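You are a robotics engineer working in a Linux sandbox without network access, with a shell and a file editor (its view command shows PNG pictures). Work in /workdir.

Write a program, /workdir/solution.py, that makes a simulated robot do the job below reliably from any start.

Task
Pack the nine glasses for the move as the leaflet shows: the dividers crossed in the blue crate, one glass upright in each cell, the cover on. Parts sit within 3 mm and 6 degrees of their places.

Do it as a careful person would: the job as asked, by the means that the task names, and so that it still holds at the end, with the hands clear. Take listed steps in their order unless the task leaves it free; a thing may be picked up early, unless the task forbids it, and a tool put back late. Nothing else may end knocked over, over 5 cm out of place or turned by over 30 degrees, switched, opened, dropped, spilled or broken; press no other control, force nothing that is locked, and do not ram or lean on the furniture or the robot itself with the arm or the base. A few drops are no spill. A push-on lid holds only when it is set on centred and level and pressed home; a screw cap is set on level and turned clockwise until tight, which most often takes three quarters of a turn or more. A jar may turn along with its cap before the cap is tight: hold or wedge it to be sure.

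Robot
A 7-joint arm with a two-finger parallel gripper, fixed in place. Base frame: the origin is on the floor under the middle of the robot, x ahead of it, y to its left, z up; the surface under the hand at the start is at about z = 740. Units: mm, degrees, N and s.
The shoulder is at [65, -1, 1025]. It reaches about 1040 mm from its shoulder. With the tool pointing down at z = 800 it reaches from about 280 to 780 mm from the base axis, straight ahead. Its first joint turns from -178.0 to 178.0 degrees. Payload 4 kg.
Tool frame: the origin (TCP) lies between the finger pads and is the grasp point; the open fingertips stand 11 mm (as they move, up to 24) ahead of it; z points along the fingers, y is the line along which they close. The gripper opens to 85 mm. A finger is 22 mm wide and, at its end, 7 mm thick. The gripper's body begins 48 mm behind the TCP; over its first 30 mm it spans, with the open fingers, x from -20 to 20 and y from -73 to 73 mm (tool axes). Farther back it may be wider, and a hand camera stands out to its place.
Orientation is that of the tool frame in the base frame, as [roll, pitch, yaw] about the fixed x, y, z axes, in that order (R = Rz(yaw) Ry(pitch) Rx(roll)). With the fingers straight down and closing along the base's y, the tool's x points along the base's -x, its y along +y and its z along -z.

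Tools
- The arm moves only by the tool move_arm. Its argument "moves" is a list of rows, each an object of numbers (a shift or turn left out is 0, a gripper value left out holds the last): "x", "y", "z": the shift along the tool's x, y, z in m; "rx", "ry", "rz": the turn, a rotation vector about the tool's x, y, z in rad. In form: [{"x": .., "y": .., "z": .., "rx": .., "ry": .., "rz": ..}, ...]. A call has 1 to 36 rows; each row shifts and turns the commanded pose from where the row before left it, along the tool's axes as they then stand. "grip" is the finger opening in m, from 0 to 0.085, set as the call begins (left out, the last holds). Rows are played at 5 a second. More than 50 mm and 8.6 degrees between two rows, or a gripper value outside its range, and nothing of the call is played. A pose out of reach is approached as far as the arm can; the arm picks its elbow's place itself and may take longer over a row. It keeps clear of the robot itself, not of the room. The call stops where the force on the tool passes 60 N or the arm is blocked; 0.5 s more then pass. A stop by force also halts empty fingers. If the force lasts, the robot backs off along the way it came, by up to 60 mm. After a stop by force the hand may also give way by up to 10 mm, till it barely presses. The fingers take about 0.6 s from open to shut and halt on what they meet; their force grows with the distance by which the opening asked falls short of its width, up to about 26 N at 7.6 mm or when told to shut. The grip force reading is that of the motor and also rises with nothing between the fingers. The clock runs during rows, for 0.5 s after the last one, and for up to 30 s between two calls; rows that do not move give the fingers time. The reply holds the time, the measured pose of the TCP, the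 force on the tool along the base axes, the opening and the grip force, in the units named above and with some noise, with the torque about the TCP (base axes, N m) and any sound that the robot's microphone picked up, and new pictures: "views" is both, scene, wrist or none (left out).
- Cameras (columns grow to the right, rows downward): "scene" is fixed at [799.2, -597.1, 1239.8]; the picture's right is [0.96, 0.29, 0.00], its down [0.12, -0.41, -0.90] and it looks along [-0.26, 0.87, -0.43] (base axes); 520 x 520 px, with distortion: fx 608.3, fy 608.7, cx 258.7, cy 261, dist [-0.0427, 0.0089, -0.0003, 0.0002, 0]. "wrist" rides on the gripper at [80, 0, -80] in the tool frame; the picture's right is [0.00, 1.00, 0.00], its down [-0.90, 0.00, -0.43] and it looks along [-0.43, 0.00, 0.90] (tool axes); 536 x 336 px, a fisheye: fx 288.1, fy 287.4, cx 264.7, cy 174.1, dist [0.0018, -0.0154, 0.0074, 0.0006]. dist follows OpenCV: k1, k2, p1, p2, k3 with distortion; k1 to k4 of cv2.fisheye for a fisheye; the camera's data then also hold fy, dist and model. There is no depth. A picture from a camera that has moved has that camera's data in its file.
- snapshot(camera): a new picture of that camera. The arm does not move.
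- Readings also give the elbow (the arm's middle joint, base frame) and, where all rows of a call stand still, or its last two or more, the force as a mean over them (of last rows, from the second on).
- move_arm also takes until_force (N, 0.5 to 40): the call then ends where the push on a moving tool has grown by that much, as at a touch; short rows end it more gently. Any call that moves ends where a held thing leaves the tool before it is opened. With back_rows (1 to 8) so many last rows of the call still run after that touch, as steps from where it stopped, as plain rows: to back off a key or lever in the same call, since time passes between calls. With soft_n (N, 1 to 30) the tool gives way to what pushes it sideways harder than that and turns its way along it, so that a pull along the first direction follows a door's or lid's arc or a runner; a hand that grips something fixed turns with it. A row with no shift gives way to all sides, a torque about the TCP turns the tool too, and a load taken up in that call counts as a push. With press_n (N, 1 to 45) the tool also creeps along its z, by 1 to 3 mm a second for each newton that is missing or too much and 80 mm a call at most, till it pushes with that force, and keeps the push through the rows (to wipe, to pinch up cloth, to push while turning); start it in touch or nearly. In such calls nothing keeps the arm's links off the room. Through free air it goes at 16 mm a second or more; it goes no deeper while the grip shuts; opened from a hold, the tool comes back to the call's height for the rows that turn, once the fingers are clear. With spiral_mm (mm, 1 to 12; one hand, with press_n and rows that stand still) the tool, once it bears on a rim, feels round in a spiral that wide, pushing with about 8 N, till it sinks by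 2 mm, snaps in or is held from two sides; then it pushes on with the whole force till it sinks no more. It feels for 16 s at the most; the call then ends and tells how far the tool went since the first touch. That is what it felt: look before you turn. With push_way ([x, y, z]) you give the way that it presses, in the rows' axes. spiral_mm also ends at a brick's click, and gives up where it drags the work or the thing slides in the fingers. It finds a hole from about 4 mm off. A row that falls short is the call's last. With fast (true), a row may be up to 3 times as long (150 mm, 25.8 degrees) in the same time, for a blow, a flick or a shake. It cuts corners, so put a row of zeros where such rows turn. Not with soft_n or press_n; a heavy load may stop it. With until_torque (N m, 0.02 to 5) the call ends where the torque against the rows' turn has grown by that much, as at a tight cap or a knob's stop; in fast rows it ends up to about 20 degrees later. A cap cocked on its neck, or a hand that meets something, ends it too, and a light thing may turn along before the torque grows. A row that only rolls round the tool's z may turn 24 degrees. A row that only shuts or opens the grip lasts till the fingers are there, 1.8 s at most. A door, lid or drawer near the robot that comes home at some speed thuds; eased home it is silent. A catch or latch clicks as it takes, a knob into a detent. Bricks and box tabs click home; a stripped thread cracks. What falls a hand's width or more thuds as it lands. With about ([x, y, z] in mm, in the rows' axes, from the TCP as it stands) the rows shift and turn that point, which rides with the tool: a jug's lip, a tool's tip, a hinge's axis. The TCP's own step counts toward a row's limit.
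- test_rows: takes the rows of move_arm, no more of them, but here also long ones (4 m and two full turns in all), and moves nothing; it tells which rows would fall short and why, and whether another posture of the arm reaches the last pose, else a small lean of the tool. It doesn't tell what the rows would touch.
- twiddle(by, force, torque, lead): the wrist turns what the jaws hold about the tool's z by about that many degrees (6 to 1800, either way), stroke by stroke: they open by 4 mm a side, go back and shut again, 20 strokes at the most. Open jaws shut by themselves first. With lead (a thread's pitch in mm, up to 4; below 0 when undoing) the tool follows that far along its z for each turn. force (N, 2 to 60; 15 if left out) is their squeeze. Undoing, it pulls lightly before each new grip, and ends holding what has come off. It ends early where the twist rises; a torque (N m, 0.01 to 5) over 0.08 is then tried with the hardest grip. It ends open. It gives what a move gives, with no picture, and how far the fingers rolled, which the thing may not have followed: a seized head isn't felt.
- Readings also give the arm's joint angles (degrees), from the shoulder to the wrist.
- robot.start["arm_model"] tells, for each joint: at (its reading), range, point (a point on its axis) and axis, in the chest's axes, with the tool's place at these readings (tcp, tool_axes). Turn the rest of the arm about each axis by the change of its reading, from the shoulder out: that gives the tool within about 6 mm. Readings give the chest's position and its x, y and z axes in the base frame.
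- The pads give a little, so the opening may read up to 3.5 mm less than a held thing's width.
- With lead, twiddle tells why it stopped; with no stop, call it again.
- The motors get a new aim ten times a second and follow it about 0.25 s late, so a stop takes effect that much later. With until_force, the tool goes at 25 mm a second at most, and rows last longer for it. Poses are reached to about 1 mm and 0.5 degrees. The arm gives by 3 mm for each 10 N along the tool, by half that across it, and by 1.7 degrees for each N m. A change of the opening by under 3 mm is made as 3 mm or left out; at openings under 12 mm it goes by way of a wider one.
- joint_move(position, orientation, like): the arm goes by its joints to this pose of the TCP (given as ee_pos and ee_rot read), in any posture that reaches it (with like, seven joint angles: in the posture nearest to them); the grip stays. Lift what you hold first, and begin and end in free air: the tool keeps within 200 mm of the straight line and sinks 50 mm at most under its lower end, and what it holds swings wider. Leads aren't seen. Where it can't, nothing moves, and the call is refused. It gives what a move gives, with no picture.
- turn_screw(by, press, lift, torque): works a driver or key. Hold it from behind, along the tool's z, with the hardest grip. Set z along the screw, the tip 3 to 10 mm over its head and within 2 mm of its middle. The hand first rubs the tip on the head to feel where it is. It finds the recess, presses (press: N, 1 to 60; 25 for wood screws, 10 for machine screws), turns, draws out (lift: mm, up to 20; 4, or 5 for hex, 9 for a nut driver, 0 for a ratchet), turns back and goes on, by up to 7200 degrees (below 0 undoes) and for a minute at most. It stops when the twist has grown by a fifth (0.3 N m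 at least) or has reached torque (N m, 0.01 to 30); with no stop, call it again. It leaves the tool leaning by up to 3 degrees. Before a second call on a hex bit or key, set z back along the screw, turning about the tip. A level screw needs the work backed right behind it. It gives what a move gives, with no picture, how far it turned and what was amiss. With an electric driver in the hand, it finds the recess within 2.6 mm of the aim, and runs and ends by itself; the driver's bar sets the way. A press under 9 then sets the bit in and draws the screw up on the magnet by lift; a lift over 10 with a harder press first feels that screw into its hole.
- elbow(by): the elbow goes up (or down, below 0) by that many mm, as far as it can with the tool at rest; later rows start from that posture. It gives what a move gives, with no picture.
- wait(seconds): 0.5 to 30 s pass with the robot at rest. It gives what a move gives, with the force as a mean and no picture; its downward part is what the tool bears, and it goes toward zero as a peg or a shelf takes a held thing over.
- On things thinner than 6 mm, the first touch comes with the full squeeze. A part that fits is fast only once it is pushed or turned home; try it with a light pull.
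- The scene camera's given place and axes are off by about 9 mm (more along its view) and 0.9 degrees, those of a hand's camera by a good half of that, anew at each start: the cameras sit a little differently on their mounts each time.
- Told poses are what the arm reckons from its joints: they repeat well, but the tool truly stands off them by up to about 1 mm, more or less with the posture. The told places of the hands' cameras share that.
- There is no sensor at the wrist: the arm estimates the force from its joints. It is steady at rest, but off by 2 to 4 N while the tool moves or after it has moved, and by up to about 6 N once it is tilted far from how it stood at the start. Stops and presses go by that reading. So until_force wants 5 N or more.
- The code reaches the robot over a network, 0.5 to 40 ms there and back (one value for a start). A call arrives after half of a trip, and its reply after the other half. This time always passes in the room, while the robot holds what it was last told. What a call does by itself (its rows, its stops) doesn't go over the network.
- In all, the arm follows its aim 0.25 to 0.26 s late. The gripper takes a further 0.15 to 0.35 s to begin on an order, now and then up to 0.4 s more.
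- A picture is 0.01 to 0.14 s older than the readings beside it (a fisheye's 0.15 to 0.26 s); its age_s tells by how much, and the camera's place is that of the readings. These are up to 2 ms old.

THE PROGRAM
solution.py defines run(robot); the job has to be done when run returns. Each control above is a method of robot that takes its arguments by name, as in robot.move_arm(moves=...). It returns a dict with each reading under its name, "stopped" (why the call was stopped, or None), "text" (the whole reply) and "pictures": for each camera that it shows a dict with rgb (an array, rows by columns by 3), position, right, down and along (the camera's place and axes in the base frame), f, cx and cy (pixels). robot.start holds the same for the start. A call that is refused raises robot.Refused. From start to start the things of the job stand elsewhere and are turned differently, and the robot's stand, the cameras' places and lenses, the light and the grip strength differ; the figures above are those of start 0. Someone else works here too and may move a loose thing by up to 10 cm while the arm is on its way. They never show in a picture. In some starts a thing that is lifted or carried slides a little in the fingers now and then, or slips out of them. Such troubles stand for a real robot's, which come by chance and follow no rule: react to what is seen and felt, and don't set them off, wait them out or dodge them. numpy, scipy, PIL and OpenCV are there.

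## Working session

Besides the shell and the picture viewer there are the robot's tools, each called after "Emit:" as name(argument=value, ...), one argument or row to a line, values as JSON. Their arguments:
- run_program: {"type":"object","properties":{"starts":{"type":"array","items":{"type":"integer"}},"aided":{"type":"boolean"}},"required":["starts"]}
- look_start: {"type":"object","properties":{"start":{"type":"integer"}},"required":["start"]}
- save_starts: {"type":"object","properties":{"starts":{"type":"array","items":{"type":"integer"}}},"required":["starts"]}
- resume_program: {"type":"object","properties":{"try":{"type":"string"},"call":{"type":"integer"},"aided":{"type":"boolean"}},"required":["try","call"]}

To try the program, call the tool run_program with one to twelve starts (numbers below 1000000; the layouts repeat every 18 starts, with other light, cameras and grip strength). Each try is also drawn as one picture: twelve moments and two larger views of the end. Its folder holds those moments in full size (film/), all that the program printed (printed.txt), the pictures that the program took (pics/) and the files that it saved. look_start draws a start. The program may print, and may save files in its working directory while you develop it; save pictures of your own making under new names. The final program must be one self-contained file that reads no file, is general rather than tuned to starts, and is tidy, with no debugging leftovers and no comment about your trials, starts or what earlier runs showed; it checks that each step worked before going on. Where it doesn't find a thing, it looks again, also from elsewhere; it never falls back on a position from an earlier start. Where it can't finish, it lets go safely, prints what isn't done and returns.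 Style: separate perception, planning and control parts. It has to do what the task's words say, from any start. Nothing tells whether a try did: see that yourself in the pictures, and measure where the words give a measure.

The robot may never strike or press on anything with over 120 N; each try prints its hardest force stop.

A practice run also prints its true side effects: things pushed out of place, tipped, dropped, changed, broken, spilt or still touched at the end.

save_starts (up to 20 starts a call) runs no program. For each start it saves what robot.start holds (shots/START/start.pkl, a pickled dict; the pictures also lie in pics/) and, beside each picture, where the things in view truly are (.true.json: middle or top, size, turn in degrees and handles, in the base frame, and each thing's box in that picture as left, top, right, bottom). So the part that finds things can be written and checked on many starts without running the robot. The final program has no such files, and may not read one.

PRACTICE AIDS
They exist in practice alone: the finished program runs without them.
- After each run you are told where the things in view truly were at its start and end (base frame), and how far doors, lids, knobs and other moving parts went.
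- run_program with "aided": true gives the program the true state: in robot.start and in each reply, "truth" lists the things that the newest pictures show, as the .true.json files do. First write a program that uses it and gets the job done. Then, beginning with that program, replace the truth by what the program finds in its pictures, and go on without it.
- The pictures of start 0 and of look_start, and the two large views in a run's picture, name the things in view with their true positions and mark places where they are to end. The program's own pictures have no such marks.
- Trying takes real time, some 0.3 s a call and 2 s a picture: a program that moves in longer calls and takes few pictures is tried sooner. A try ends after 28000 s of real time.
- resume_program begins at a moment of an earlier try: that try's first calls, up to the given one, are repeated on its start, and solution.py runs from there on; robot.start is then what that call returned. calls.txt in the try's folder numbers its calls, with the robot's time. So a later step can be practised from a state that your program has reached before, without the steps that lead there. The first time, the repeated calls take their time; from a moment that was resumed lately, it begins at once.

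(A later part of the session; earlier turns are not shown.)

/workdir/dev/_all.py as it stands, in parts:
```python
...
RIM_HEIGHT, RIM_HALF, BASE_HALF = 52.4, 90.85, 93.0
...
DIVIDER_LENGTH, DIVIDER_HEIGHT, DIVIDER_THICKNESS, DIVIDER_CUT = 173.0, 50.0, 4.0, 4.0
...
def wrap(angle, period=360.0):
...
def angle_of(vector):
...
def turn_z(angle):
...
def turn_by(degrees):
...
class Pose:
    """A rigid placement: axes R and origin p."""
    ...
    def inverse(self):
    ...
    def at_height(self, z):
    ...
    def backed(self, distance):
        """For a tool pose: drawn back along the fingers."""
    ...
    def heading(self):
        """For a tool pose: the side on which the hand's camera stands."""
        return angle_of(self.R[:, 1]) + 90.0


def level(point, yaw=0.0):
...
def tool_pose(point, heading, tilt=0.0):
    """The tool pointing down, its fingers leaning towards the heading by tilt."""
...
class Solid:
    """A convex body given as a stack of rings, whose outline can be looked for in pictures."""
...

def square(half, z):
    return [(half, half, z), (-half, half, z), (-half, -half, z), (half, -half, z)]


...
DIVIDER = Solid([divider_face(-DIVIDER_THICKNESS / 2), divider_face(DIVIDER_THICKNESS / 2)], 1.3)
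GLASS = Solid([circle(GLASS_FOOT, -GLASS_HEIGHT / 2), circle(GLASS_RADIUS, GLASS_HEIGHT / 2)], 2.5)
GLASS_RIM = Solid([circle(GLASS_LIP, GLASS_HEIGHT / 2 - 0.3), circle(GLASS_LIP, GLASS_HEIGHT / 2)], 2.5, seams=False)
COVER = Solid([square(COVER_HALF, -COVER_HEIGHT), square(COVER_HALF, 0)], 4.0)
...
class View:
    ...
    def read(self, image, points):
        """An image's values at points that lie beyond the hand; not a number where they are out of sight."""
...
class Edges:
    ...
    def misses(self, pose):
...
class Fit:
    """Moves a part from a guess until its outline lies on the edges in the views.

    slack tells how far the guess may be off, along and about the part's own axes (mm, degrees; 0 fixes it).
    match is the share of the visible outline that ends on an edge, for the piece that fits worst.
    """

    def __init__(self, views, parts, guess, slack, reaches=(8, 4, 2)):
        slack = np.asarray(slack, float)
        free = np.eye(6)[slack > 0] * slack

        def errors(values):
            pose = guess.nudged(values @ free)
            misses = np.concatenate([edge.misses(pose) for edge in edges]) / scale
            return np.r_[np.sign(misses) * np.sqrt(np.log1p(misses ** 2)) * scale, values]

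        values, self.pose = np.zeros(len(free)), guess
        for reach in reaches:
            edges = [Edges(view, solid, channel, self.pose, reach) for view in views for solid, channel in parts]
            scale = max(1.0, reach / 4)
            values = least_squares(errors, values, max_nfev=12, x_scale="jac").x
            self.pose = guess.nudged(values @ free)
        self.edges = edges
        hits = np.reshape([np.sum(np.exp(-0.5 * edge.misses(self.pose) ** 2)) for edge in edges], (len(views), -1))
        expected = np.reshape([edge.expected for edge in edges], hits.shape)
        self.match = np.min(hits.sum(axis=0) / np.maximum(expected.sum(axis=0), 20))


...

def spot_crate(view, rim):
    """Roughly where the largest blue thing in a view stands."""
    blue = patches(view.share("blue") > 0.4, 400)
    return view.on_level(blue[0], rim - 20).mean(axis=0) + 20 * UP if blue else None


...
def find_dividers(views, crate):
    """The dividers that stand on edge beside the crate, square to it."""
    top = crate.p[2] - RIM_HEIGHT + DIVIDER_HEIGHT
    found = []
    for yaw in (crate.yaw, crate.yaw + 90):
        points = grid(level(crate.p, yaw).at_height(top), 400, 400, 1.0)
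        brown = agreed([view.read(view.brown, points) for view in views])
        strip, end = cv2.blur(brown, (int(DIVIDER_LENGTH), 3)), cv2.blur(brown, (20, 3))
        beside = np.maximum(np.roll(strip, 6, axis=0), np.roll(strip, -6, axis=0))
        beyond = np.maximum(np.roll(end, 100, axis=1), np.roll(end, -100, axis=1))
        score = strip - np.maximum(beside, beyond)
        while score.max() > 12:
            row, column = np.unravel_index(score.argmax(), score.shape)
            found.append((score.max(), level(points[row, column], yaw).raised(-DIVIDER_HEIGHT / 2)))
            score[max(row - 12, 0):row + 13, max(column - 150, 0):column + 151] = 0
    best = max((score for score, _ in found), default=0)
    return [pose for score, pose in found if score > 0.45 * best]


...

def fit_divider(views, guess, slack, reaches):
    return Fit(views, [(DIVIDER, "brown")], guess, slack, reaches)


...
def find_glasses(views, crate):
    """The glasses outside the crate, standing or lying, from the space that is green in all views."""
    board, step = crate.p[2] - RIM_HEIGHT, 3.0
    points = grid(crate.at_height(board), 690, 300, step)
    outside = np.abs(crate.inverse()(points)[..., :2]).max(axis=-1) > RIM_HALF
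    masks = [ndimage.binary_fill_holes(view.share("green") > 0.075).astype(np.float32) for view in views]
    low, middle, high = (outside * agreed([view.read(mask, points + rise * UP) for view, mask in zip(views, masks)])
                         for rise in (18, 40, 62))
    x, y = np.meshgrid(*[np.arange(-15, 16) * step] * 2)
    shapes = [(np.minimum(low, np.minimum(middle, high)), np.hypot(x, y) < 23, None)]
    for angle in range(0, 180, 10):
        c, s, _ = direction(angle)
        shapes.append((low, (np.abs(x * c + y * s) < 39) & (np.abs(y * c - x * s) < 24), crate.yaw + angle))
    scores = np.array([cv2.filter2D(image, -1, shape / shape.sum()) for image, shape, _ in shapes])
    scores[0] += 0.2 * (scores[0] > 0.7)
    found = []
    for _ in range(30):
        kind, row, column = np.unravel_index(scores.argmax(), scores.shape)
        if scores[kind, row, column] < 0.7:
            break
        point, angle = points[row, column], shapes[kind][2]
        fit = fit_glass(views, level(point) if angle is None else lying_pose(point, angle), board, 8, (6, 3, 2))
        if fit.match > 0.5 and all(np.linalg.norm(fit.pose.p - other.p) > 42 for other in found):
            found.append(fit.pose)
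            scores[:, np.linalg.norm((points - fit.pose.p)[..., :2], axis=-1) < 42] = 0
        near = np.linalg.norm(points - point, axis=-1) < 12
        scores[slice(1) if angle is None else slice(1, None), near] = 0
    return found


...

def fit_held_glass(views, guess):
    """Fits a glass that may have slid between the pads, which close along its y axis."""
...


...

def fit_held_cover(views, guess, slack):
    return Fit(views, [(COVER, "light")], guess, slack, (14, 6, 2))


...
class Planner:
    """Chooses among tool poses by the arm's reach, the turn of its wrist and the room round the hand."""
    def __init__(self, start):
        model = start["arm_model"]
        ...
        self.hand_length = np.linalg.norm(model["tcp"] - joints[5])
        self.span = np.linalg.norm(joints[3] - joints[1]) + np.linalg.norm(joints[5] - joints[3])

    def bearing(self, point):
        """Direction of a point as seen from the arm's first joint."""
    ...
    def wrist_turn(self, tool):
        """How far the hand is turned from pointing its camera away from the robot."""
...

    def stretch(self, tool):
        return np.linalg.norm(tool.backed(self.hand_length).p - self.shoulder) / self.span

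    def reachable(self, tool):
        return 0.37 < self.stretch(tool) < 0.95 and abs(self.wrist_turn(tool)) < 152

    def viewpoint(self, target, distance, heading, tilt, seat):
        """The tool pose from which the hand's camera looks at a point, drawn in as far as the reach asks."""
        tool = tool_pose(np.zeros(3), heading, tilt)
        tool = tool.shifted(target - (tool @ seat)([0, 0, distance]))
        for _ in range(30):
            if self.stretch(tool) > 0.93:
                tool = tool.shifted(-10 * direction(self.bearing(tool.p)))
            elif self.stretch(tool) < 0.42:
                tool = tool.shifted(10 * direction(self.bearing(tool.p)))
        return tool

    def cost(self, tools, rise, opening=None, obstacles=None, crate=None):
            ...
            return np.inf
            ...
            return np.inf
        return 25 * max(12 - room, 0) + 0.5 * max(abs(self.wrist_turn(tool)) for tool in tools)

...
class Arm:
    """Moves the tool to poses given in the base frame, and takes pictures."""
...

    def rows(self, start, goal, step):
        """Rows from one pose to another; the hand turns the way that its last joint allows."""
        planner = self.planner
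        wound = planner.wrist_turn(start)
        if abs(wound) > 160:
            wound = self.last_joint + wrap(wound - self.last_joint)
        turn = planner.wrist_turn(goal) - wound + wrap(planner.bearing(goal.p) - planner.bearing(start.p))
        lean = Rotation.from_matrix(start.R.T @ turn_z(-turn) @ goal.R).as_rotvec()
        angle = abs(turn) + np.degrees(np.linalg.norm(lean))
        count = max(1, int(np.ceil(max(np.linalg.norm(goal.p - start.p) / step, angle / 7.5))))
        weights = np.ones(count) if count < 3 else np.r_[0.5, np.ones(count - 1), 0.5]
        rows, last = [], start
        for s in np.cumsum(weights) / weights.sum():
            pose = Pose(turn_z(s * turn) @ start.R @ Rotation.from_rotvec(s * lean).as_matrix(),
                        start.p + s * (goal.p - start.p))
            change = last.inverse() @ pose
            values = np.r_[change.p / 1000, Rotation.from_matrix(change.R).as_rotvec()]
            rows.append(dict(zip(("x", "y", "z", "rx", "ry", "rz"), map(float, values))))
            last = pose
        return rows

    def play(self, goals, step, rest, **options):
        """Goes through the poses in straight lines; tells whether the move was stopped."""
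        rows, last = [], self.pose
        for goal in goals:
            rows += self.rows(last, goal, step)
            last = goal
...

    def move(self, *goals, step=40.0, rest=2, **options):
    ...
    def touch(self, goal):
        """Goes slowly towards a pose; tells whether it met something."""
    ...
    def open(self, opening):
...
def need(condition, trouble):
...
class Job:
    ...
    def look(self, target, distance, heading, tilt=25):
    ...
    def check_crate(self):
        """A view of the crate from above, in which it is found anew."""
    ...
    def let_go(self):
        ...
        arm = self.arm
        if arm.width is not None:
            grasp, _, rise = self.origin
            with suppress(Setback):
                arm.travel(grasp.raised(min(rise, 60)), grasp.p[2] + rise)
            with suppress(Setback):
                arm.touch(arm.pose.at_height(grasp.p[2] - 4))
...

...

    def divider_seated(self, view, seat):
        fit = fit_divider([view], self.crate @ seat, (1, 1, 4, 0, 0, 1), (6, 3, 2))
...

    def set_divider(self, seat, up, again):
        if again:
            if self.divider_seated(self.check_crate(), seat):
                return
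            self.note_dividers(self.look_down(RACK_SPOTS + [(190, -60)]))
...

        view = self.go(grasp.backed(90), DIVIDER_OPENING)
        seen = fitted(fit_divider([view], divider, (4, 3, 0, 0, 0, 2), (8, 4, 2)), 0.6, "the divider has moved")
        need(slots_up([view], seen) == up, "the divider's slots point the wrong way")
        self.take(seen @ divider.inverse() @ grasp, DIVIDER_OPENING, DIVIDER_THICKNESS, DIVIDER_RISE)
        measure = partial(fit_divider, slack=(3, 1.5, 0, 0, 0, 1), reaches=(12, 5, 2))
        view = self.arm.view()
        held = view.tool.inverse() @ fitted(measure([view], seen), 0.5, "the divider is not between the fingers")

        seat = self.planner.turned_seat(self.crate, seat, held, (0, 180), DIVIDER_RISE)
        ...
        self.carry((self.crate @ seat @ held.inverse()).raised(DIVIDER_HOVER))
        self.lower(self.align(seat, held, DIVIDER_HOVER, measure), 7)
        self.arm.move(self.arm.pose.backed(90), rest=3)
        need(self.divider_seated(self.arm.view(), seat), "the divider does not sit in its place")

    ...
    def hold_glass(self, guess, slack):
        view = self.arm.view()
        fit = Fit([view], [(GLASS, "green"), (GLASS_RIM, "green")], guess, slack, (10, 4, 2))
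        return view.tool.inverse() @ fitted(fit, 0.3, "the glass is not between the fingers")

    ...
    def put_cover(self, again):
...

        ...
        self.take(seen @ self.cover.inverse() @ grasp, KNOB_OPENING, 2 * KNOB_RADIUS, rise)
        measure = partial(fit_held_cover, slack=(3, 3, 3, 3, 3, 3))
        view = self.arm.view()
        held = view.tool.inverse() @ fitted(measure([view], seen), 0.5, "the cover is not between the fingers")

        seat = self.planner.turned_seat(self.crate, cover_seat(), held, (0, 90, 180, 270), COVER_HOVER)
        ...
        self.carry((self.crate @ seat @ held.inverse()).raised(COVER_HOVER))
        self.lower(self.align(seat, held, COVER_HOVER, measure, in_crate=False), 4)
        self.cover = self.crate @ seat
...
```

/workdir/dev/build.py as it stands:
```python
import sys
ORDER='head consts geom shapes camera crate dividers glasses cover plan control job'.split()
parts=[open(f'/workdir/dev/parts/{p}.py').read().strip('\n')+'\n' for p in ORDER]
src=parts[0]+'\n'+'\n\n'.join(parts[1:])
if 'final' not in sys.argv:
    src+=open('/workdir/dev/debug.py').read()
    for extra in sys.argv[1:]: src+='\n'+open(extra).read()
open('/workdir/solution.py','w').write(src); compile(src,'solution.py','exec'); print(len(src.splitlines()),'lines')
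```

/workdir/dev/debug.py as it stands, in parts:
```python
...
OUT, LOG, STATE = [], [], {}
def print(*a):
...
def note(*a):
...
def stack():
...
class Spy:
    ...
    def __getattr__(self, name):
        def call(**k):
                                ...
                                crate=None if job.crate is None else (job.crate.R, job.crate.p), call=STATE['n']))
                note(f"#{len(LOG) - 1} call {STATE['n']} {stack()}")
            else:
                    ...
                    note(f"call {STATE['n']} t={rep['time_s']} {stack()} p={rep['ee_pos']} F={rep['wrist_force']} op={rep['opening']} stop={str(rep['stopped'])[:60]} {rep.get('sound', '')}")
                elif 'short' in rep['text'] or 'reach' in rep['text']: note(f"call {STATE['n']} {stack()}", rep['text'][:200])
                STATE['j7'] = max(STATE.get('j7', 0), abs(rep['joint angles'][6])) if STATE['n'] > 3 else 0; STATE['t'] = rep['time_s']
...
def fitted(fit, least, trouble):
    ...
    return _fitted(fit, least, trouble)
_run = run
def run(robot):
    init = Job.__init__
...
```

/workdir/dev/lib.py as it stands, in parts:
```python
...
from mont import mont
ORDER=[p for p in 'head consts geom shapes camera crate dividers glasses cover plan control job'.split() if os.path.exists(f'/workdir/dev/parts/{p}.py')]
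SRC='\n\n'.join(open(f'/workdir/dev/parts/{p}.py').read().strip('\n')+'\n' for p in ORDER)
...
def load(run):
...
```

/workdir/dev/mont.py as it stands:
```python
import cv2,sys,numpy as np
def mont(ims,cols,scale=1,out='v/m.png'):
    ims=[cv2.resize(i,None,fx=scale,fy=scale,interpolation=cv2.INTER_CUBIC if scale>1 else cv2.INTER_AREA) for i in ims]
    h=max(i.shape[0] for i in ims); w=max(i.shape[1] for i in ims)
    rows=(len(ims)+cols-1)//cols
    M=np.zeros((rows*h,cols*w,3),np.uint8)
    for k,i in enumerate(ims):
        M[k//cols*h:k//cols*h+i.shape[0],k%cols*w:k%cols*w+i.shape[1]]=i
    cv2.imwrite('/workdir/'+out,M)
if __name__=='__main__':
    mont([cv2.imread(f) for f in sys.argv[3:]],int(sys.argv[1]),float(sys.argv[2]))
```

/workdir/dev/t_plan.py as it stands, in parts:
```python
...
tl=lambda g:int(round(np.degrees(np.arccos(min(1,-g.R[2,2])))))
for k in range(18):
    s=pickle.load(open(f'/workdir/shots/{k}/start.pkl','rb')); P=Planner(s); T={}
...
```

View /workdir/v/m.png

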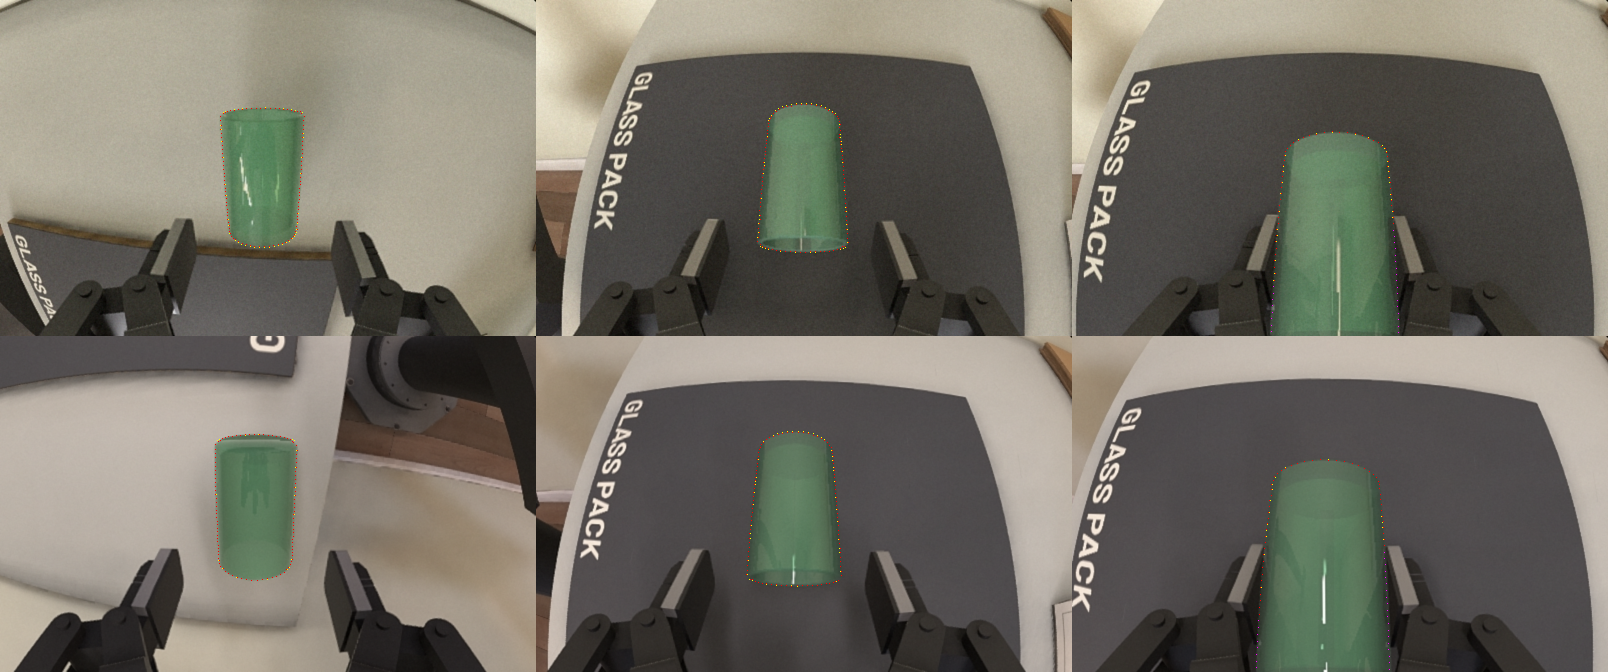

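View /workdir/runs/007_start4/film.png

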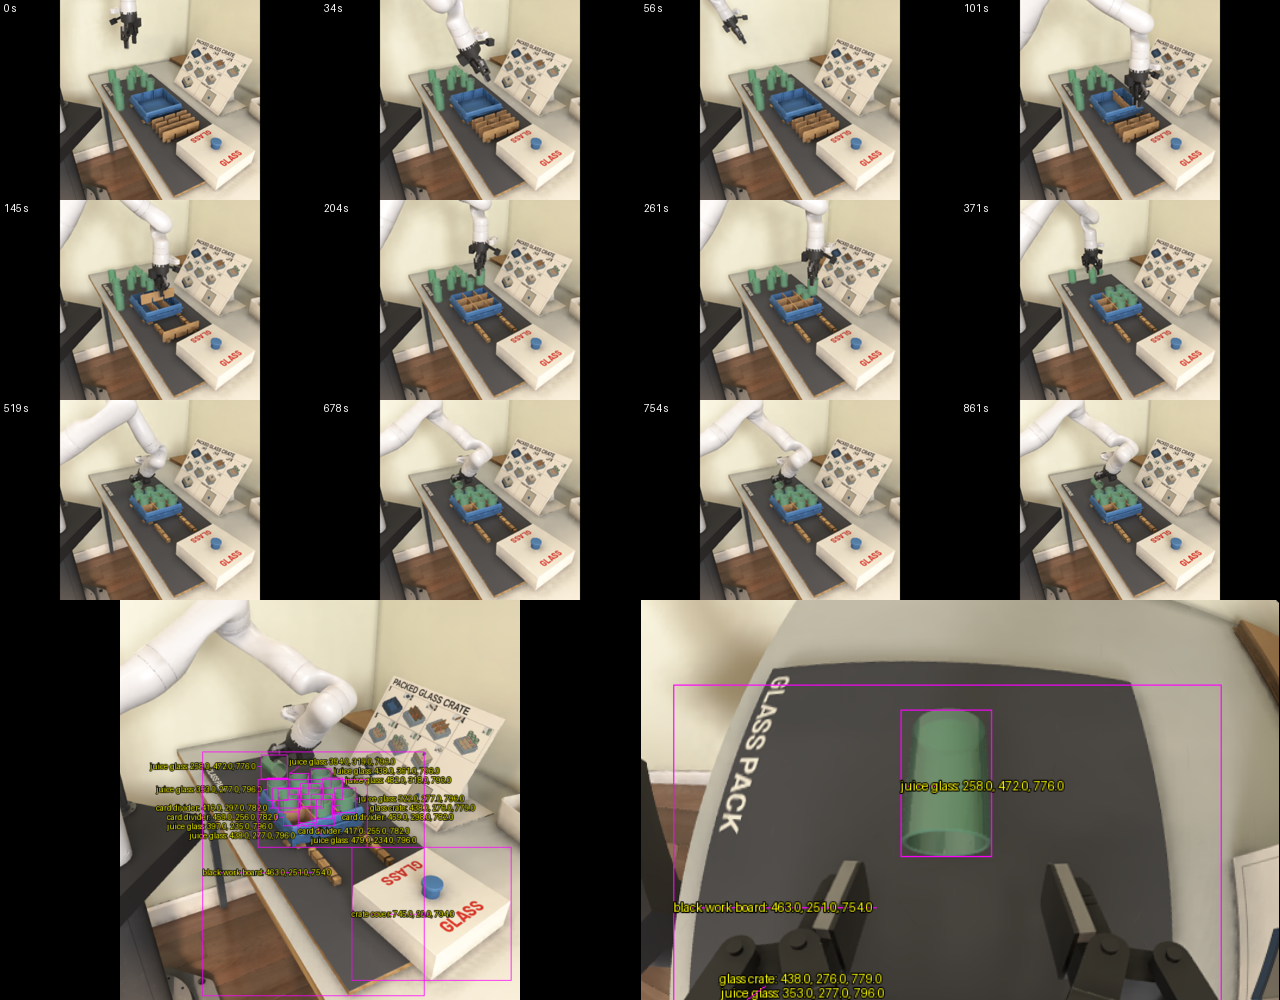

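```bash
cd /workdir/dev && cat > ed.py <<'E'
class Ed:
    def __init__(s,p): s.p='/workdir/dev/'+(p if p.endswith('.py') else f'parts/{p}.py'); s.s=open(s.p).read()
    def rep(s,a,b):
        assert s.s.count(a)==1,(a,s.s.count(a)); s.s=s.s.replace(a,b); open(s.p,'w').write(s.s); return s
    def between(s,a,b,new):
        i=s.s.index(a); j=len(s.s) if b is None else s.s.index(b,i); s.s=s.s[:i]+new+s.s[j:]; open(s.p,'w').write(s.s); return s
E
python - <<'E'
from ed import Ed
Ed('geom').rep('''        return angle_of(self.R[:, 1]) + 90.0
''','''        return angle_of([self.R[0, 0] - self.R[1, 1], self.R[1, 0] + self.R[0, 1]])

    @property
    def lean(self):
        """For a tool pose: the turn that takes the fingers from straight down to where they point."""
        return Rotation.from_matrix(self.R @ tool_pose(self.p, self.heading).R.T).as_rotvec(degrees=True)
''')
e=Ed('plan')
e.rep('''        self.span = np.linalg.norm(joints[3] - joints[1]) + np.linalg.norm(joints[5] - joints[3])
''','''        self.upper_arm, self.forearm = np.linalg.norm(joints[[3, 5]] - joints[[1, 3]], axis=1)
''')
e.between('    def stretch(','    def viewpoint(','''    def stretch(self, tool):
        return np.linalg.norm(tool.backed(self.hand_length).p - self.shoulder) / (self.upper_arm + self.forearm)

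    def wrist_angles(self, tool):
        """The angles of the last three joints, from the hand back, with the elbow held up."""
        reach = tool.backed(self.hand_length).p - self.shoulder
        length = np.linalg.norm(reach)
        drop = np.arccos(np.clip((length ** 2 + self.forearm ** 2 - self.upper_arm ** 2) / (2 * length * self.forearm), -1, 1))
        forearm = tool_pose(reach, angle_of(reach), np.degrees(np.arccos(-reach[2] / length) - drop))
        return np.abs(Rotation.from_matrix(tool.R.T @ forearm.R).as_euler("ZYZ", degrees=True))

    def reachable(self, tool):
        roll, bend, twist = self.wrist_angles(tool)
        return 0.37 < self.stretch(tool) < 0.95 and max(roll, abs(self.wrist_turn(tool))) < 152 and bend > 15 and twist < 115

''')
e.rep("0.5 * max(abs(self.wrist_turn(tool)) for tool in tools)","max(self.wrist_angles(tool) @ [0.5, 0, 0.3] for tool in tools)")
e=Ed('control')
e.between('    def rows(','    def play(','''    def rows(self, start, goal, step):
        """Rows from one pose to another; the hand turns the way that its last joint allows.

        With a part in it, the hand's lean turns along, so that the part stays level. Empty, it leans
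        over by the shortest way, which keeps the wrist from straightening.
        """
        planner = self.planner
        wound = planner.wrist_turn(start)
        if abs(wound) > 160:
            wound = self.last_joint + wrap(wound - self.last_joint)
        turn = planner.wrist_turn(goal) - wound + wrap(planner.bearing(goal.p) - planner.bearing(start.p))
        swing = 0 if self.width is None else turn
        lean = turn_z(-swing) @ goal.lean - start.lean
        count = int(max(np.linalg.norm(goal.p - start.p) / step, (abs(turn) + np.linalg.norm(lean)) / 7.5)) + 1
        weights = np.ones(count) if count < 3 else np.r_[0.5, np.ones(count - 1), 0.5]
        rows, last = [], start
        for s in np.cumsum(weights) / weights.sum():
            upright = tool_pose(start.p + s * (goal.p - start.p), start.heading + s * turn)
            pose = Pose(turn_by(turn_z(s * swing) @ (start.lean + s * lean)) @ upright.R, upright.p)
            change = last.inverse() @ pose
            values = np.r_[change.p / 1000, Rotation.from_matrix(change.R).as_rotvec()]
            rows.append(dict(zip(("x", "y", "z", "rx", "ry", "rz"), map(float, values))))
            last = pose
        return rows

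''')
Ed('camera').between("        hits = np.reshape(",None,'''        counts = [(np.sum(np.exp(-0.5 * edge.misses(self.pose) ** 2)), edge.expected) for edge in edges]
        counts = np.reshape(counts, (len(views), len(parts), 2)).sum(axis=0)
        self.match = min((hits / expected for hits, expected in counts if expected >= 15), default=0.0)
''').rep("for the piece that fits worst.","for the piece in view that fits worst.")
Ed('shapes').rep("GLASS = Solid(","""DIVIDER_TOP = Solid([rectangle(DIVIDER_LENGTH / 2 - 2, DIVIDER_THICKNESS / 2, DIVIDER_HEIGHT / 2 - depth)
                     for depth in (0.3, 0)], 1.3, seams=False)
GLASS = Solid(""").rep('''def square(half, z):
    return [(half, half, z), (-half, half, z), (-half, -half, z), (half, -half, z)]
''','''def rectangle(x, y, z):
    return [(x, y, z), (-x, y, z), (-x, -y, z), (x, -y, z)]


def square(half, z):
    return rectangle(half, half, z)
''')
e=Ed('dividers')
e.rep("    return [pose for score, pose in found if score > 0.45 * best]","    return [pose for score, pose in found if score > 0.45 * best and not over_crate(pose.p, crate)]")
e.between("def fit_divider(",None,'''def fit_divider(views, guess):
    """Fits a divider whose height is known."""
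    return Fit(views, [(DIVIDER, "brown")], guess, (3, 2, 0, 0, 0, 1.5), (12, 5, 2))


def fit_divider_top(views, guess):
    """Fits the top edge of a divider, with its height and slope, to views from two sides."""
    return Fit(views, [(DIVIDER_TOP, "brown")], guess, (1, 2, 4, 0, 3, 2), (8, 4, 2))
''')
Ed('crate').rep("def spot_crate(",'''def over_crate(points, crate):
    return np.abs(crate.inverse()(points)[..., :2]).max(axis=-1) < RIM_HALF


def spot_crate(''')
e=Ed('glasses')
e.rep("np.abs(crate.inverse()(points)[..., :2]).max(axis=-1) > RIM_HALF","~over_crate(points, crate)")
e.between("def fit_held_glass(",None,'''def fit_held_glass(views, guess, slack=(3, 0, 3, 0, 4, 0)):
    """Fits a glass in the fingers; unless told otherwise, it may have slid between pads that close along its y axis."""
    return Fit(views, [(GLASS, "green"), (GLASS_RIM, "green")], guess, slack, (12, 5, 2))
''')
Ed('cover').between("def fit_held_cover(",None,'''def fit_held_cover(views, guess):
    return Fit(views, [(COVER, "light")], guess, (3, 3, 3, 3, 3, 3), (14, 6, 2))
''')
e=Ed('job')
e.rep('''            with suppress(Setback):
                arm.touch(arm.pose.at_height(grasp.p[2] - 4))
''','''        if arm.width is not None:
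            with suppress(Setback):
                arm.touch(arm.pose.at_height(self.origin[0].p[2] - 4))
''')
e.between("    def divider_seated(","    def set_divider(",'''    def divider_seated(self, seat):
        """Looks at a divider's place from straight above and from the side."""
        place = self.crate @ seat
        heading = place.yaw + wrap(self.arm.pose.heading - place.yaw + 90, 360) // 180 * 180
        views = [self.look(place([0, aside, 0]), 220, heading, 10) for aside in (0, 80)]
        fit = fit_divider_top(views, place)
        error = place.inverse() @ fit.pose
        return fit.match > 0.45 and np.linalg.norm(error.p) < 3.5 and error.angle < 3

''')
e.rep("heading = place.yaw + wrap(self.arm.pose.heading - place.yaw + 90, 360) // 180 * 180","bearing = self.planner.bearing(place.p)\n        heading = bearing + wrap(place.yaw - bearing, 180)")
e.rep("            if self.divider_seated(self.check_crate(), seat):","            self.check_crate()\n            if self.divider_seated(seat):")
e.rep("fit_divider([view], divider, (4, 3, 0, 0, 0, 2), (8, 4, 2))","fit_divider([view], divider)")
e.rep('''        measure = partial(fit_divider, slack=(3, 1.5, 0, 0, 0, 1), reaches=(12, 5, 2))
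        view = self.arm.view()
        held = view.tool.inverse() @ fitted(measure([view], seen), 0.5, "the divider is not between the fingers")
''','''        held = self.arm.pose.inverse() @ seen
''')
e.rep("DIVIDER_HOVER, measure), 7)","DIVIDER_HOVER, fit_divider), 7)")
e.rep('''        self.arm.move(self.arm.pose.backed(90), rest=3)
        need(self.divider_seated(self.arm.view(), seat), ''','''        self.arm.move(self.arm.pose.backed(50), step=20.0, rest=0)
        need(self.divider_seated(seat), ''')
e.rep('''        fit = Fit([view], [(GLASS, "green"), (GLASS_RIM, "green")], guess, slack, (10, 4, 2))
        return view.tool.inverse() @ fitted(fit, 0.3,''','''        return view.tool.inverse() @ fitted(fit_held_glass([view], guess, slack), 0.3,''')
e.rep('''        measure = partial(fit_held_cover, slack=(3, 3, 3, 3, 3, 3))
        view = self.arm.view()
        held = view.tool.inverse() @ fitted(measure([view], seen), 0.5, "the cover is not between the fingers")
''','''        held = self.arm.pose.inverse() @ seen
''')
e.rep("COVER_HOVER, measure, in_crate","COVER_HOVER, fit_held_cover, in_crate")
e=Ed('debug.py')
e.rep("""note(f"call {STATE['n']} {stack()}", rep['text'][:200])""","""note(f"call {STATE['n']} {stack()} SHORT", rep['text'].replace('\\n', ' ')[200:700])
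                STATE['q'] = rep['joint angles']; STATE['t0'] = STATE.get('t', 0)
                if rep['time_s'] - STATE['t0'] > 1.5 + 0.25 * len(k.get('moves', [])) + (9 if 'until_force' in k else 0): note(f"call {STATE['n']} SLOW {rep['time_s'] - STATE['t0']:.1f} rows {len(k.get('moves', []))}")""")
e.rep("""note(f"#{len(LOG) - 1} call {STATE['n']} {stack()}")""","""q = STATE.get('q', [0] * 7); m = job.planner.wrist_angles(arm.pose); LOG[-1]['q'] = q
                note(f"#{len(LOG) - 1} call {STATE['n']} {stack()}", f'JOINTS {q} model {m[::-1]}' if np.abs(np.abs(q[4:]) - m[::-1]).max() > 25 or abs(q[6]) > 155 or q[5] < 12 else '')""")
e.rep("_run = run\n","""_top = fit_divider_top
def fit_divider_top(views, guess):
    f = _top(views, guess); e = guess.inverse() @ f.pose; note(f'  top {f.match:.2f} {e.p} {e.angle:.1f}'); return f
_run = run
""")
E
python - <<'E'
import sys; sys.path.insert(0,'/workdir/dev')
from lib import *
s=pickle.load(open('/workdir/shots/4/start.pkl','rb')); print(s['arm_model']['range'], s['joint angles'])
P=Planner(s)
class R: start=s
A=Arm(R,P); print(P.wrist_angles(A.pose),P.hand_length,P.upper_arm,P.forearm)
for w in (None,48):
  A.width=w
  for a,b in [(tool_pose([260,457,850],-45),tool_pose([290,420,830],135,48)),(tool_pose([800,0,900],0,35),tool_pose([545,170,930],110,35))]:
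    p=a
    rows=A.rows(a,b,40)
    for r in rows: p=p@Pose(Rotation.from_rotvec([r['rx'],r['ry'],r['rz']]).as_matrix(),np.array([r['x'],r['y'],r['z']])*1000); print(P.wrist_angles(p).round().astype(int),end='')
    print('\n',len(rows),(p.inverse()@b).p,(p.inverse()@b).angle,max(np.degrees(np.linalg.norm([r['rx'],r['ry'],r['rz']])) for r in rows))
E
sed -i 's/for k in range(18):/for k in map(int,sys.argv[1:] or range(18)):/' t_plan.py; python t_plan.py 1 2 4 7 12 13 5
```

```text
[[-175.0, 175.0], [-126.0, 126.0], [-175.0, 175.0], [2.0, 145.0], [-175.0, 175.0], [-117.0, 117.0], [-175.0, 175.0]] [56.7, 16.6, -0.9, 87.4, 0.3, 76.0, 122.4]
[122.42  76.02   0.  ] 309.50016155084637 420.73812520378993 314.4544800126085
[107  50   1][99 49  3][91 48  5][83 47  7][74 47  9][66 46 11][57 45 14][48 45 16][40 45 18][31 44 21][22 44 23][13 44 26][ 4 44 28][ 4 45 30][13 45 33][22 45 35][30 46 37][39 46 39][47 47 41][56 48 43][64 48 45][72 49 46][80 50 48][88 51 49][96 52 51][104  53  52][112  54  53][119  56  54][127  57  55][134  58  56][142  59  57][145  60  57]
 32 [ 0.  0. -0.] 3.827583997151224e-14 6.009187188596198
[ 4 24  2][11 27  5][17 30  7][23 32  9][29 35 11][35 38 13][40 41 14][46 43 15][51 46 17][56 48 18][61 51 19][66 53 21][71 56 22][76 58 23][81 60 24][86 62 25][91 64 26][96 66 28][101  68  29][106  70  30][111  72  31][116  73  32][121  75  33][123  76  34]
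 24 [-0.  0. -0.] 2.2741682794140514e-14 4.995867198357348
[109  51   1][106  51   3][102  51   5][98 51  7][95 50  9][91 48 11][88 46 14][85 44 16][82 41 19][79 38 21][76 35 24][74 31 27][72 27 31][70 23 35][69 18 40][69 14 47][73  9 57][90  4 82][169   3 168][156   7 149][149  12 134][147  17 124][146  21 115][146  26 106][146  30  98][146  34  91][146  38  83][146  43  76][145  48  70][145  52  65][145  57  60][145  60  57]
 32 [0. 0. 0.] 4.3058308864290457e-14 6.009187188596202
[10 22  7][29 22 20][46 24 31][60 27 38][71 31 43][79 36 45][86 41 46][92 45 45][97 50 45][102  54  43][106  59  42][110  63  40][114  67  38][118  70  37][121  74  35][123  76  34]
 16 [-0. -0.  0.] 2.233470965638613e-14 7.333333333333339
1 C [615. 240.] n 9 covertilt 30 True div [(6, 794, True), (6, 794, True), (12, 794, True), (18, 806, True)] 
     15/0 13/0 36/6 61/0 66/0 44/0 41/0 71/6 B62/0 turn -124 to [-260.    0.] -45 S 114/0  t 8.9
2 C [509. 205.] n 9 covertilt 5 True div [(0, 794, True), (0, 794, True), (0, 794, True), (0, 794, True)] 
     16/0 14/0 56/0 22/0 25/0 75/0 B85/0 turn 147 to [-260.    0.] -45 S 114/0 B62/0 turn -120 to [-260.    0.] -45 S 114/0 B62/0 turn -131 to [-260.    0.] -45 S 114/0  t 13.7
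4 C [438. 276.] n 9 covertilt 10 True div [(0, 794, True), (0, 794, True), (0, 794, True), (0, 794, True)] 
     13/0 16/0 27/0 31/0 16/0 61/0 48/0 94/0 B62/6 turn 52 to [-260.    0.] -45 S 113/0  t 9.3
7 C [474. 311.] n 9 covertilt 10 True div [(0, 794, True), (0, 794, True), (0, 794, True), (0, 794, True)] 
     37/0 14/0 26/0 33/0 72/0 17/0 80/6 65/0 B62/0 turn -134 to [-260.    0.] -45 S 113/0  t 7.1
12 C [545. 170.] n 9 covertilt 35 True div [(0, 794, True), (0, 794, True), (0, 794, True), (0, 794, True)] 
     18/0 47/0 14/0 16/0 16/0 28/0 92/0 78/0 B62/0 turn -126 to [-260.    0.] -45 S 114/0  t 9.8
13 C [509. 346.] n 9 covertilt 15 True div [(0, 794, True), (0, 794, True), (0, 794, True), (0, 794, True)] 
     35/0 15/0 15/0 35/0 57/0 30/0 27/0 93/12 89/0  t 7.1
5 C [403. 311.] n 9 covertilt 0 True div [(0, 794, True), (0, 794, True), (0, 794, True), (0, 794, True)] 
     21/0 15/0 53/0 41/0 16/0 40/0 27/0 52/0 126/0  t 7.6
```

```bash
cd /workdir/dev && python build.py
```

```text
1322 lines
```

Emit:
run_program(
  starts=[1,2,4,12,14,7],
  aided=true,
)

```text
start 1: the program ran to its end; ended at 603 s after 404 calls; force stops 0; side effects: none; picture: runs/008_start1/film.png
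truly, at the start (base frame, mm): card divider middle [716.0, 139.0, 777.0], turned 45.0 degrees; card divider middle [738.0, 118.0, 777.0], turned 45.0 degrees; card divider middle [760.0, 96.0, 777.0], turned 45.0 degrees; card divider middle [782.0, 74.0, 777.0], turned 45.0 degrees; juice glass middle [363.0, 541.0, 791.0], turned -128.0 degrees; juice glass middle [321.0, 478.0, 791.0], turned -119.0 degrees; juice glass middle [419.0, 599.0, 791.0], turned 59.0 degrees; juice glass middle [356.0, 337.0, 791.0], turned -45.0 degrees; juice glass middle [419.0, 379.0, 791.0], turned 140.0 degrees; juice glass middle [475.0, 455.0, 791.0], turned -45.0 degrees; juice glass middle [172.0, 464.0, 764.0], turned -131.0 degrees; juice glass middle [400.0, 276.0, 791.0], turned -9.0 degrees; juice glass middle [534.0, 396.0, 791.0], turned -45.0 degrees; crate cover middle [870.0, -63.0, 794.0], turned 161.0 degrees; glass crate middle [615.0, 241.0, 779.0], turned -45.0 degrees
truly, at the end (base frame, mm): crate cover middle [614.0, 242.0, 828.0], turned -135.0 degrees; glass crate middle [616.0, 241.0, 779.0], turned -45.0 degrees; black work board middle [640.0, 216.0, 754.0], turned -45.0 degrees; leaflet middle [858.0, 457.0, 873.0], turned -44.0 degrees
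divider 2: the divider does not sit in its place
divider 2: no such divider is in sight
divider 2: no such divider is in sight
The crate is packed.
time 603.2 j7 129.1 pics 94

start 2: the program ran to its end; ended at 991 s after 614 calls; force stops 0; side effects: none; picture: runs/008_start2/film.png
truly, at the start (base frame, mm): card divider middle [610.0, 104.0, 777.0], turned 45.0 degrees; card divider middle [632.0, 82.0, 777.0], turned 45.0 degrees; card divider middle [654.0, 60.0, 777.0], turned 45.0 degrees; card divider middle [676.0, 38.0, 777.0], turned 45.0 degrees; juice glass middle [191.0, 361.0, 791.0], turned -45.0 degrees; juice glass middle [243.0, 405.0, 791.0], turned -32.0 degrees; juice glass middle [254.0, 613.0, 764.0], turned -137.0 degrees; juice glass middle [248.0, 288.0, 791.0], turned 132.0 degrees; juice glass middle [310.0, 361.0, 791.0], turned -45.0 degrees; juice glass middle [369.0, 420.0, 791.0], turned -45.0 degrees; juice glass middle [217.0, 574.0, 764.0], turned 37.0 degrees; juice glass middle [122.0, 491.0, 764.0], turned 40.0 degrees; juice glass middle [428.0, 361.0, 791.0], turned -45.0 degrees; crate cover middle [718.0, -117.0, 794.0], turned -147.0 degrees; glass crate middle [509.0, 205.0, 779.0], turned -45.0 degrees; black work board middle [534.0, 180.0, 754.0], turned -45.0 degrees
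truly, at the end (base frame, mm): crate cover middle [509.0, 204.0, 828.0], turned -135.0 degrees; glass crate middle [509.0, 205.0, 779.0], turned -45.0 degrees; black work board middle [534.0, 180.0, 754.0], turned -45.0 degrees; leaflet middle [737.0, 463.0, 873.0], turned -50.0 degrees
glass 2: the glass has moved
glass 7: the glass does not come to stand
glass 7: the glass has moved
glass 7: the part slipped out of the fingers
the cover: the part does not go all the way down
The crate is packed.
time 990.8 j7 127.0 pics 140

start 4: the program ran to its end; ended at 595 s after 393 calls; force stops 0; side effects: none; picture: runs/008_start4/film.png
truly, at the start (base frame, mm): card divider middle [539.0, 175.0, 777.0], turned 45.0 degrees; card divider middle [561.0, 153.0, 777.0], turned 45.0 degrees; card divider middle [583.0, 131.0, 777.0], turned 45.0 degrees; card divider middle [605.0, 109.0, 777.0], turned 45.0 degrees; juice glass middle [95.0, 480.0, 791.0], turned -55.0 degrees; juice glass middle [216.0, 513.0, 791.0], turned -31.0 degrees; juice glass middle [181.0, 678.0, 764.0], turned 41.0 degrees; juice glass middle [180.0, 372.0, 791.0], turned -45.0 degrees; juice glass middle [239.0, 431.0, 791.0], turned -45.0 degrees; juice glass middle [298.0, 491.0, 791.0], turned -45.0 degrees; juice glass middle [230.0, 287.0, 791.0], turned -102.0 degrees; juice glass middle [274.0, 220.0, 791.0], turned -133.0 degrees; juice glass middle [358.0, 431.0, 791.0], turned -45.0 degrees; crate cover middle [745.0, 20.0, 794.0], turned 54.0 degrees; glass crate middle [438.0, 276.0, 779.0], turned -45.0 degrees; black work board middle [463.0, 251.0, 754.0], turned -45.0 degrees
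truly, at the end (base frame, mm): crate cover middle [439.0, 276.0, 828.0], turned 45.0 degrees; glass crate middle [438.0, 276.0, 779.0], turned -45.0 degrees; black work board middle [463.0, 251.0, 754.0], turned -45.0 degrees; leaflet middle [666.0, 532.0, 873.0], turned -45.0 degrees
The crate is packed.
time 595.1 j7 139.1 pics 80

start 12: the program ran to its end; ended at 627 s after 418 calls; force stops 0; side effects: none; picture: runs/008_start12/film.png
truly, at the start (base frame, mm): card divider middle [646.0, 69.0, 777.0], turned 45.0 degrees; card divider middle [667.0, 47.0, 777.0], turned 45.0 degrees; card divider middle [689.0, 25.0, 777.0], turned 45.0 degrees; card divider middle [711.0, 3.0, 777.0], turned 45.0 degrees; juice glass middle [226.0, 325.0, 791.0], turned -45.0 degrees; juice glass middle [298.0, 357.0, 791.0], turned 134.0 degrees; juice glass middle [345.0, 444.0, 791.0], turned -45.0 degrees; juice glass middle [286.0, 266.0, 791.0], turned -45.0 degrees; juice glass middle [366.0, 311.0, 791.0], turned 91.0 degrees; juice glass middle [404.0, 385.0, 791.0], turned -45.0 degrees; juice glass middle [496.0, 15.0, 791.0], turned -140.0 degrees; juice glass middle [352.0, 161.0, 791.0], turned -137.0 degrees; juice glass middle [157.0, 462.0, 764.0], turned -168.0 degrees; crate cover middle [873.0, -108.0, 794.0], turned 48.0 degrees; glass crate middle [544.0, 170.0, 779.0], turned -45.0 degrees; black work board middle [569.0, 145.0, 754.0], turned -45.0 degrees
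truly, at the end (base frame, mm): crate cover middle [545.0, 169.0, 828.0], turned 135.0 degrees; glass crate middle [545.0, 169.0, 779.0], turned -45.0 degrees; black work board middle [569.0, 145.0, 754.0], turned -45.0 degrees; leaflet middle [768.0, 414.0, 873.0], turned -46.0 degrees
divider 1: the divider does not sit in its place
divider 2: the divider does not sit in its place
divider 2: no such divider is in sight
divider 3: the part slipped out of the fingers
The crate is packed.
time 627.2 j7 123.1 pics 97

start 14: the program ran to its end; ended at 581 s after 384 calls; force stops 0; side effects: none; picture: runs/008_start14/film.png
truly, at the start (base frame, mm): card divider middle [716.0, 139.0, 777.0], turned 45.0 degrees; card divider middle [738.0, 118.0, 777.0], turned 45.0 degrees; card divider middle [760.0, 96.0, 777.0], turned 45.0 degrees; card divider middle [782.0, 74.0, 777.0], turned 45.0 degrees; juice glass middle [458.0, 375.0, 791.0], turned 153.0 degrees; juice glass middle [329.0, 490.0, 791.0], turned -39.0 degrees; juice glass middle [416.0, 515.0, 791.0], turned -45.0 degrees; juice glass middle [356.0, 337.0, 791.0], turned -45.0 degrees; juice glass middle [378.0, 425.0, 791.0], turned 180.0 degrees; juice glass middle [475.0, 455.0, 791.0], turned -45.0 degrees; juice glass middle [561.0, 77.0, 791.0], turned -37.0 degrees; juice glass middle [488.0, 150.0, 791.0], turned -128.0 degrees; juice glass middle [193.0, 478.0, 764.0], turned -136.0 degrees; crate cover middle [861.0, -65.0, 794.0], turned -168.0 degrees; glass crate middle [615.0, 241.0, 779.0], turned -45.0 degrees; black work board middle [640.0, 216.0, 754.0], turned -45.0 degrees
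truly, at the end (base frame, mm): crate cover middle [617.0, 241.0, 828.0], turned 135.0 degrees; glass crate middle [615.0, 241.0, 779.0], turned -45.0 degrees; black work board middle [640.0, 216.0, 754.0], turned -45.0 degrees; leaflet middle [831.0, 499.0, 873.0], turned -49.0 degrees
divider 4: the divider does not sit in its place
The crate is packed.
time 581.3 j7 127.2 pics 80

start 7: the program ran to its end; ended at 570 s after 377 calls; force stops 0; side effects: none; picture: runs/008_start7/film.png
truly, at the start (base frame, mm): card divider middle [575.0, 210.0, 777.0], turned 45.0 degrees; card divider middle [597.0, 188.0, 777.0], turned 45.0 degrees; card divider middle [619.0, 166.0, 777.0], turned 45.0 degrees; card divider middle [641.0, 144.0, 777.0], turned 45.0 degrees; juice glass middle [167.0, 452.0, 791.0], turned -126.0 degrees; juice glass middle [122.0, 514.0, 791.0], turned 62.0 degrees; juice glass middle [276.0, 663.0, 791.0], turned -57.0 degrees; juice glass middle [242.0, 386.0, 791.0], turned -35.0 degrees; juice glass middle [274.0, 467.0, 791.0], turned -45.0 degrees; juice glass middle [334.0, 526.0, 791.0], turned -45.0 degrees; juice glass middle [386.0, 188.0, 791.0], turned -60.0 degrees; juice glass middle [108.0, 618.0, 764.0], turned -136.0 degrees; juice glass middle [328.0, 407.0, 791.0], turned -146.0 degrees; crate cover middle [745.0, 7.0, 794.0], turned -49.0 degrees; glass crate middle [474.0, 311.0, 779.0], turned -45.0 degrees; black work board middle [498.0, 286.0, 754.0], turned -45.0 degrees
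truly, at the end (base frame, mm): crate cover middle [474.0, 312.0, 828.0], turned -45.0 degrees; glass crate middle [474.0, 312.0, 779.0], turned -45.0 degrees; black work board middle [498.0, 286.0, 754.0], turned -45.0 degrees; leaflet middle [719.0, 489.0, 873.0], turned -45.0 degrees
The crate is packed.
time 569.8 j7 133.2 pics 79
```

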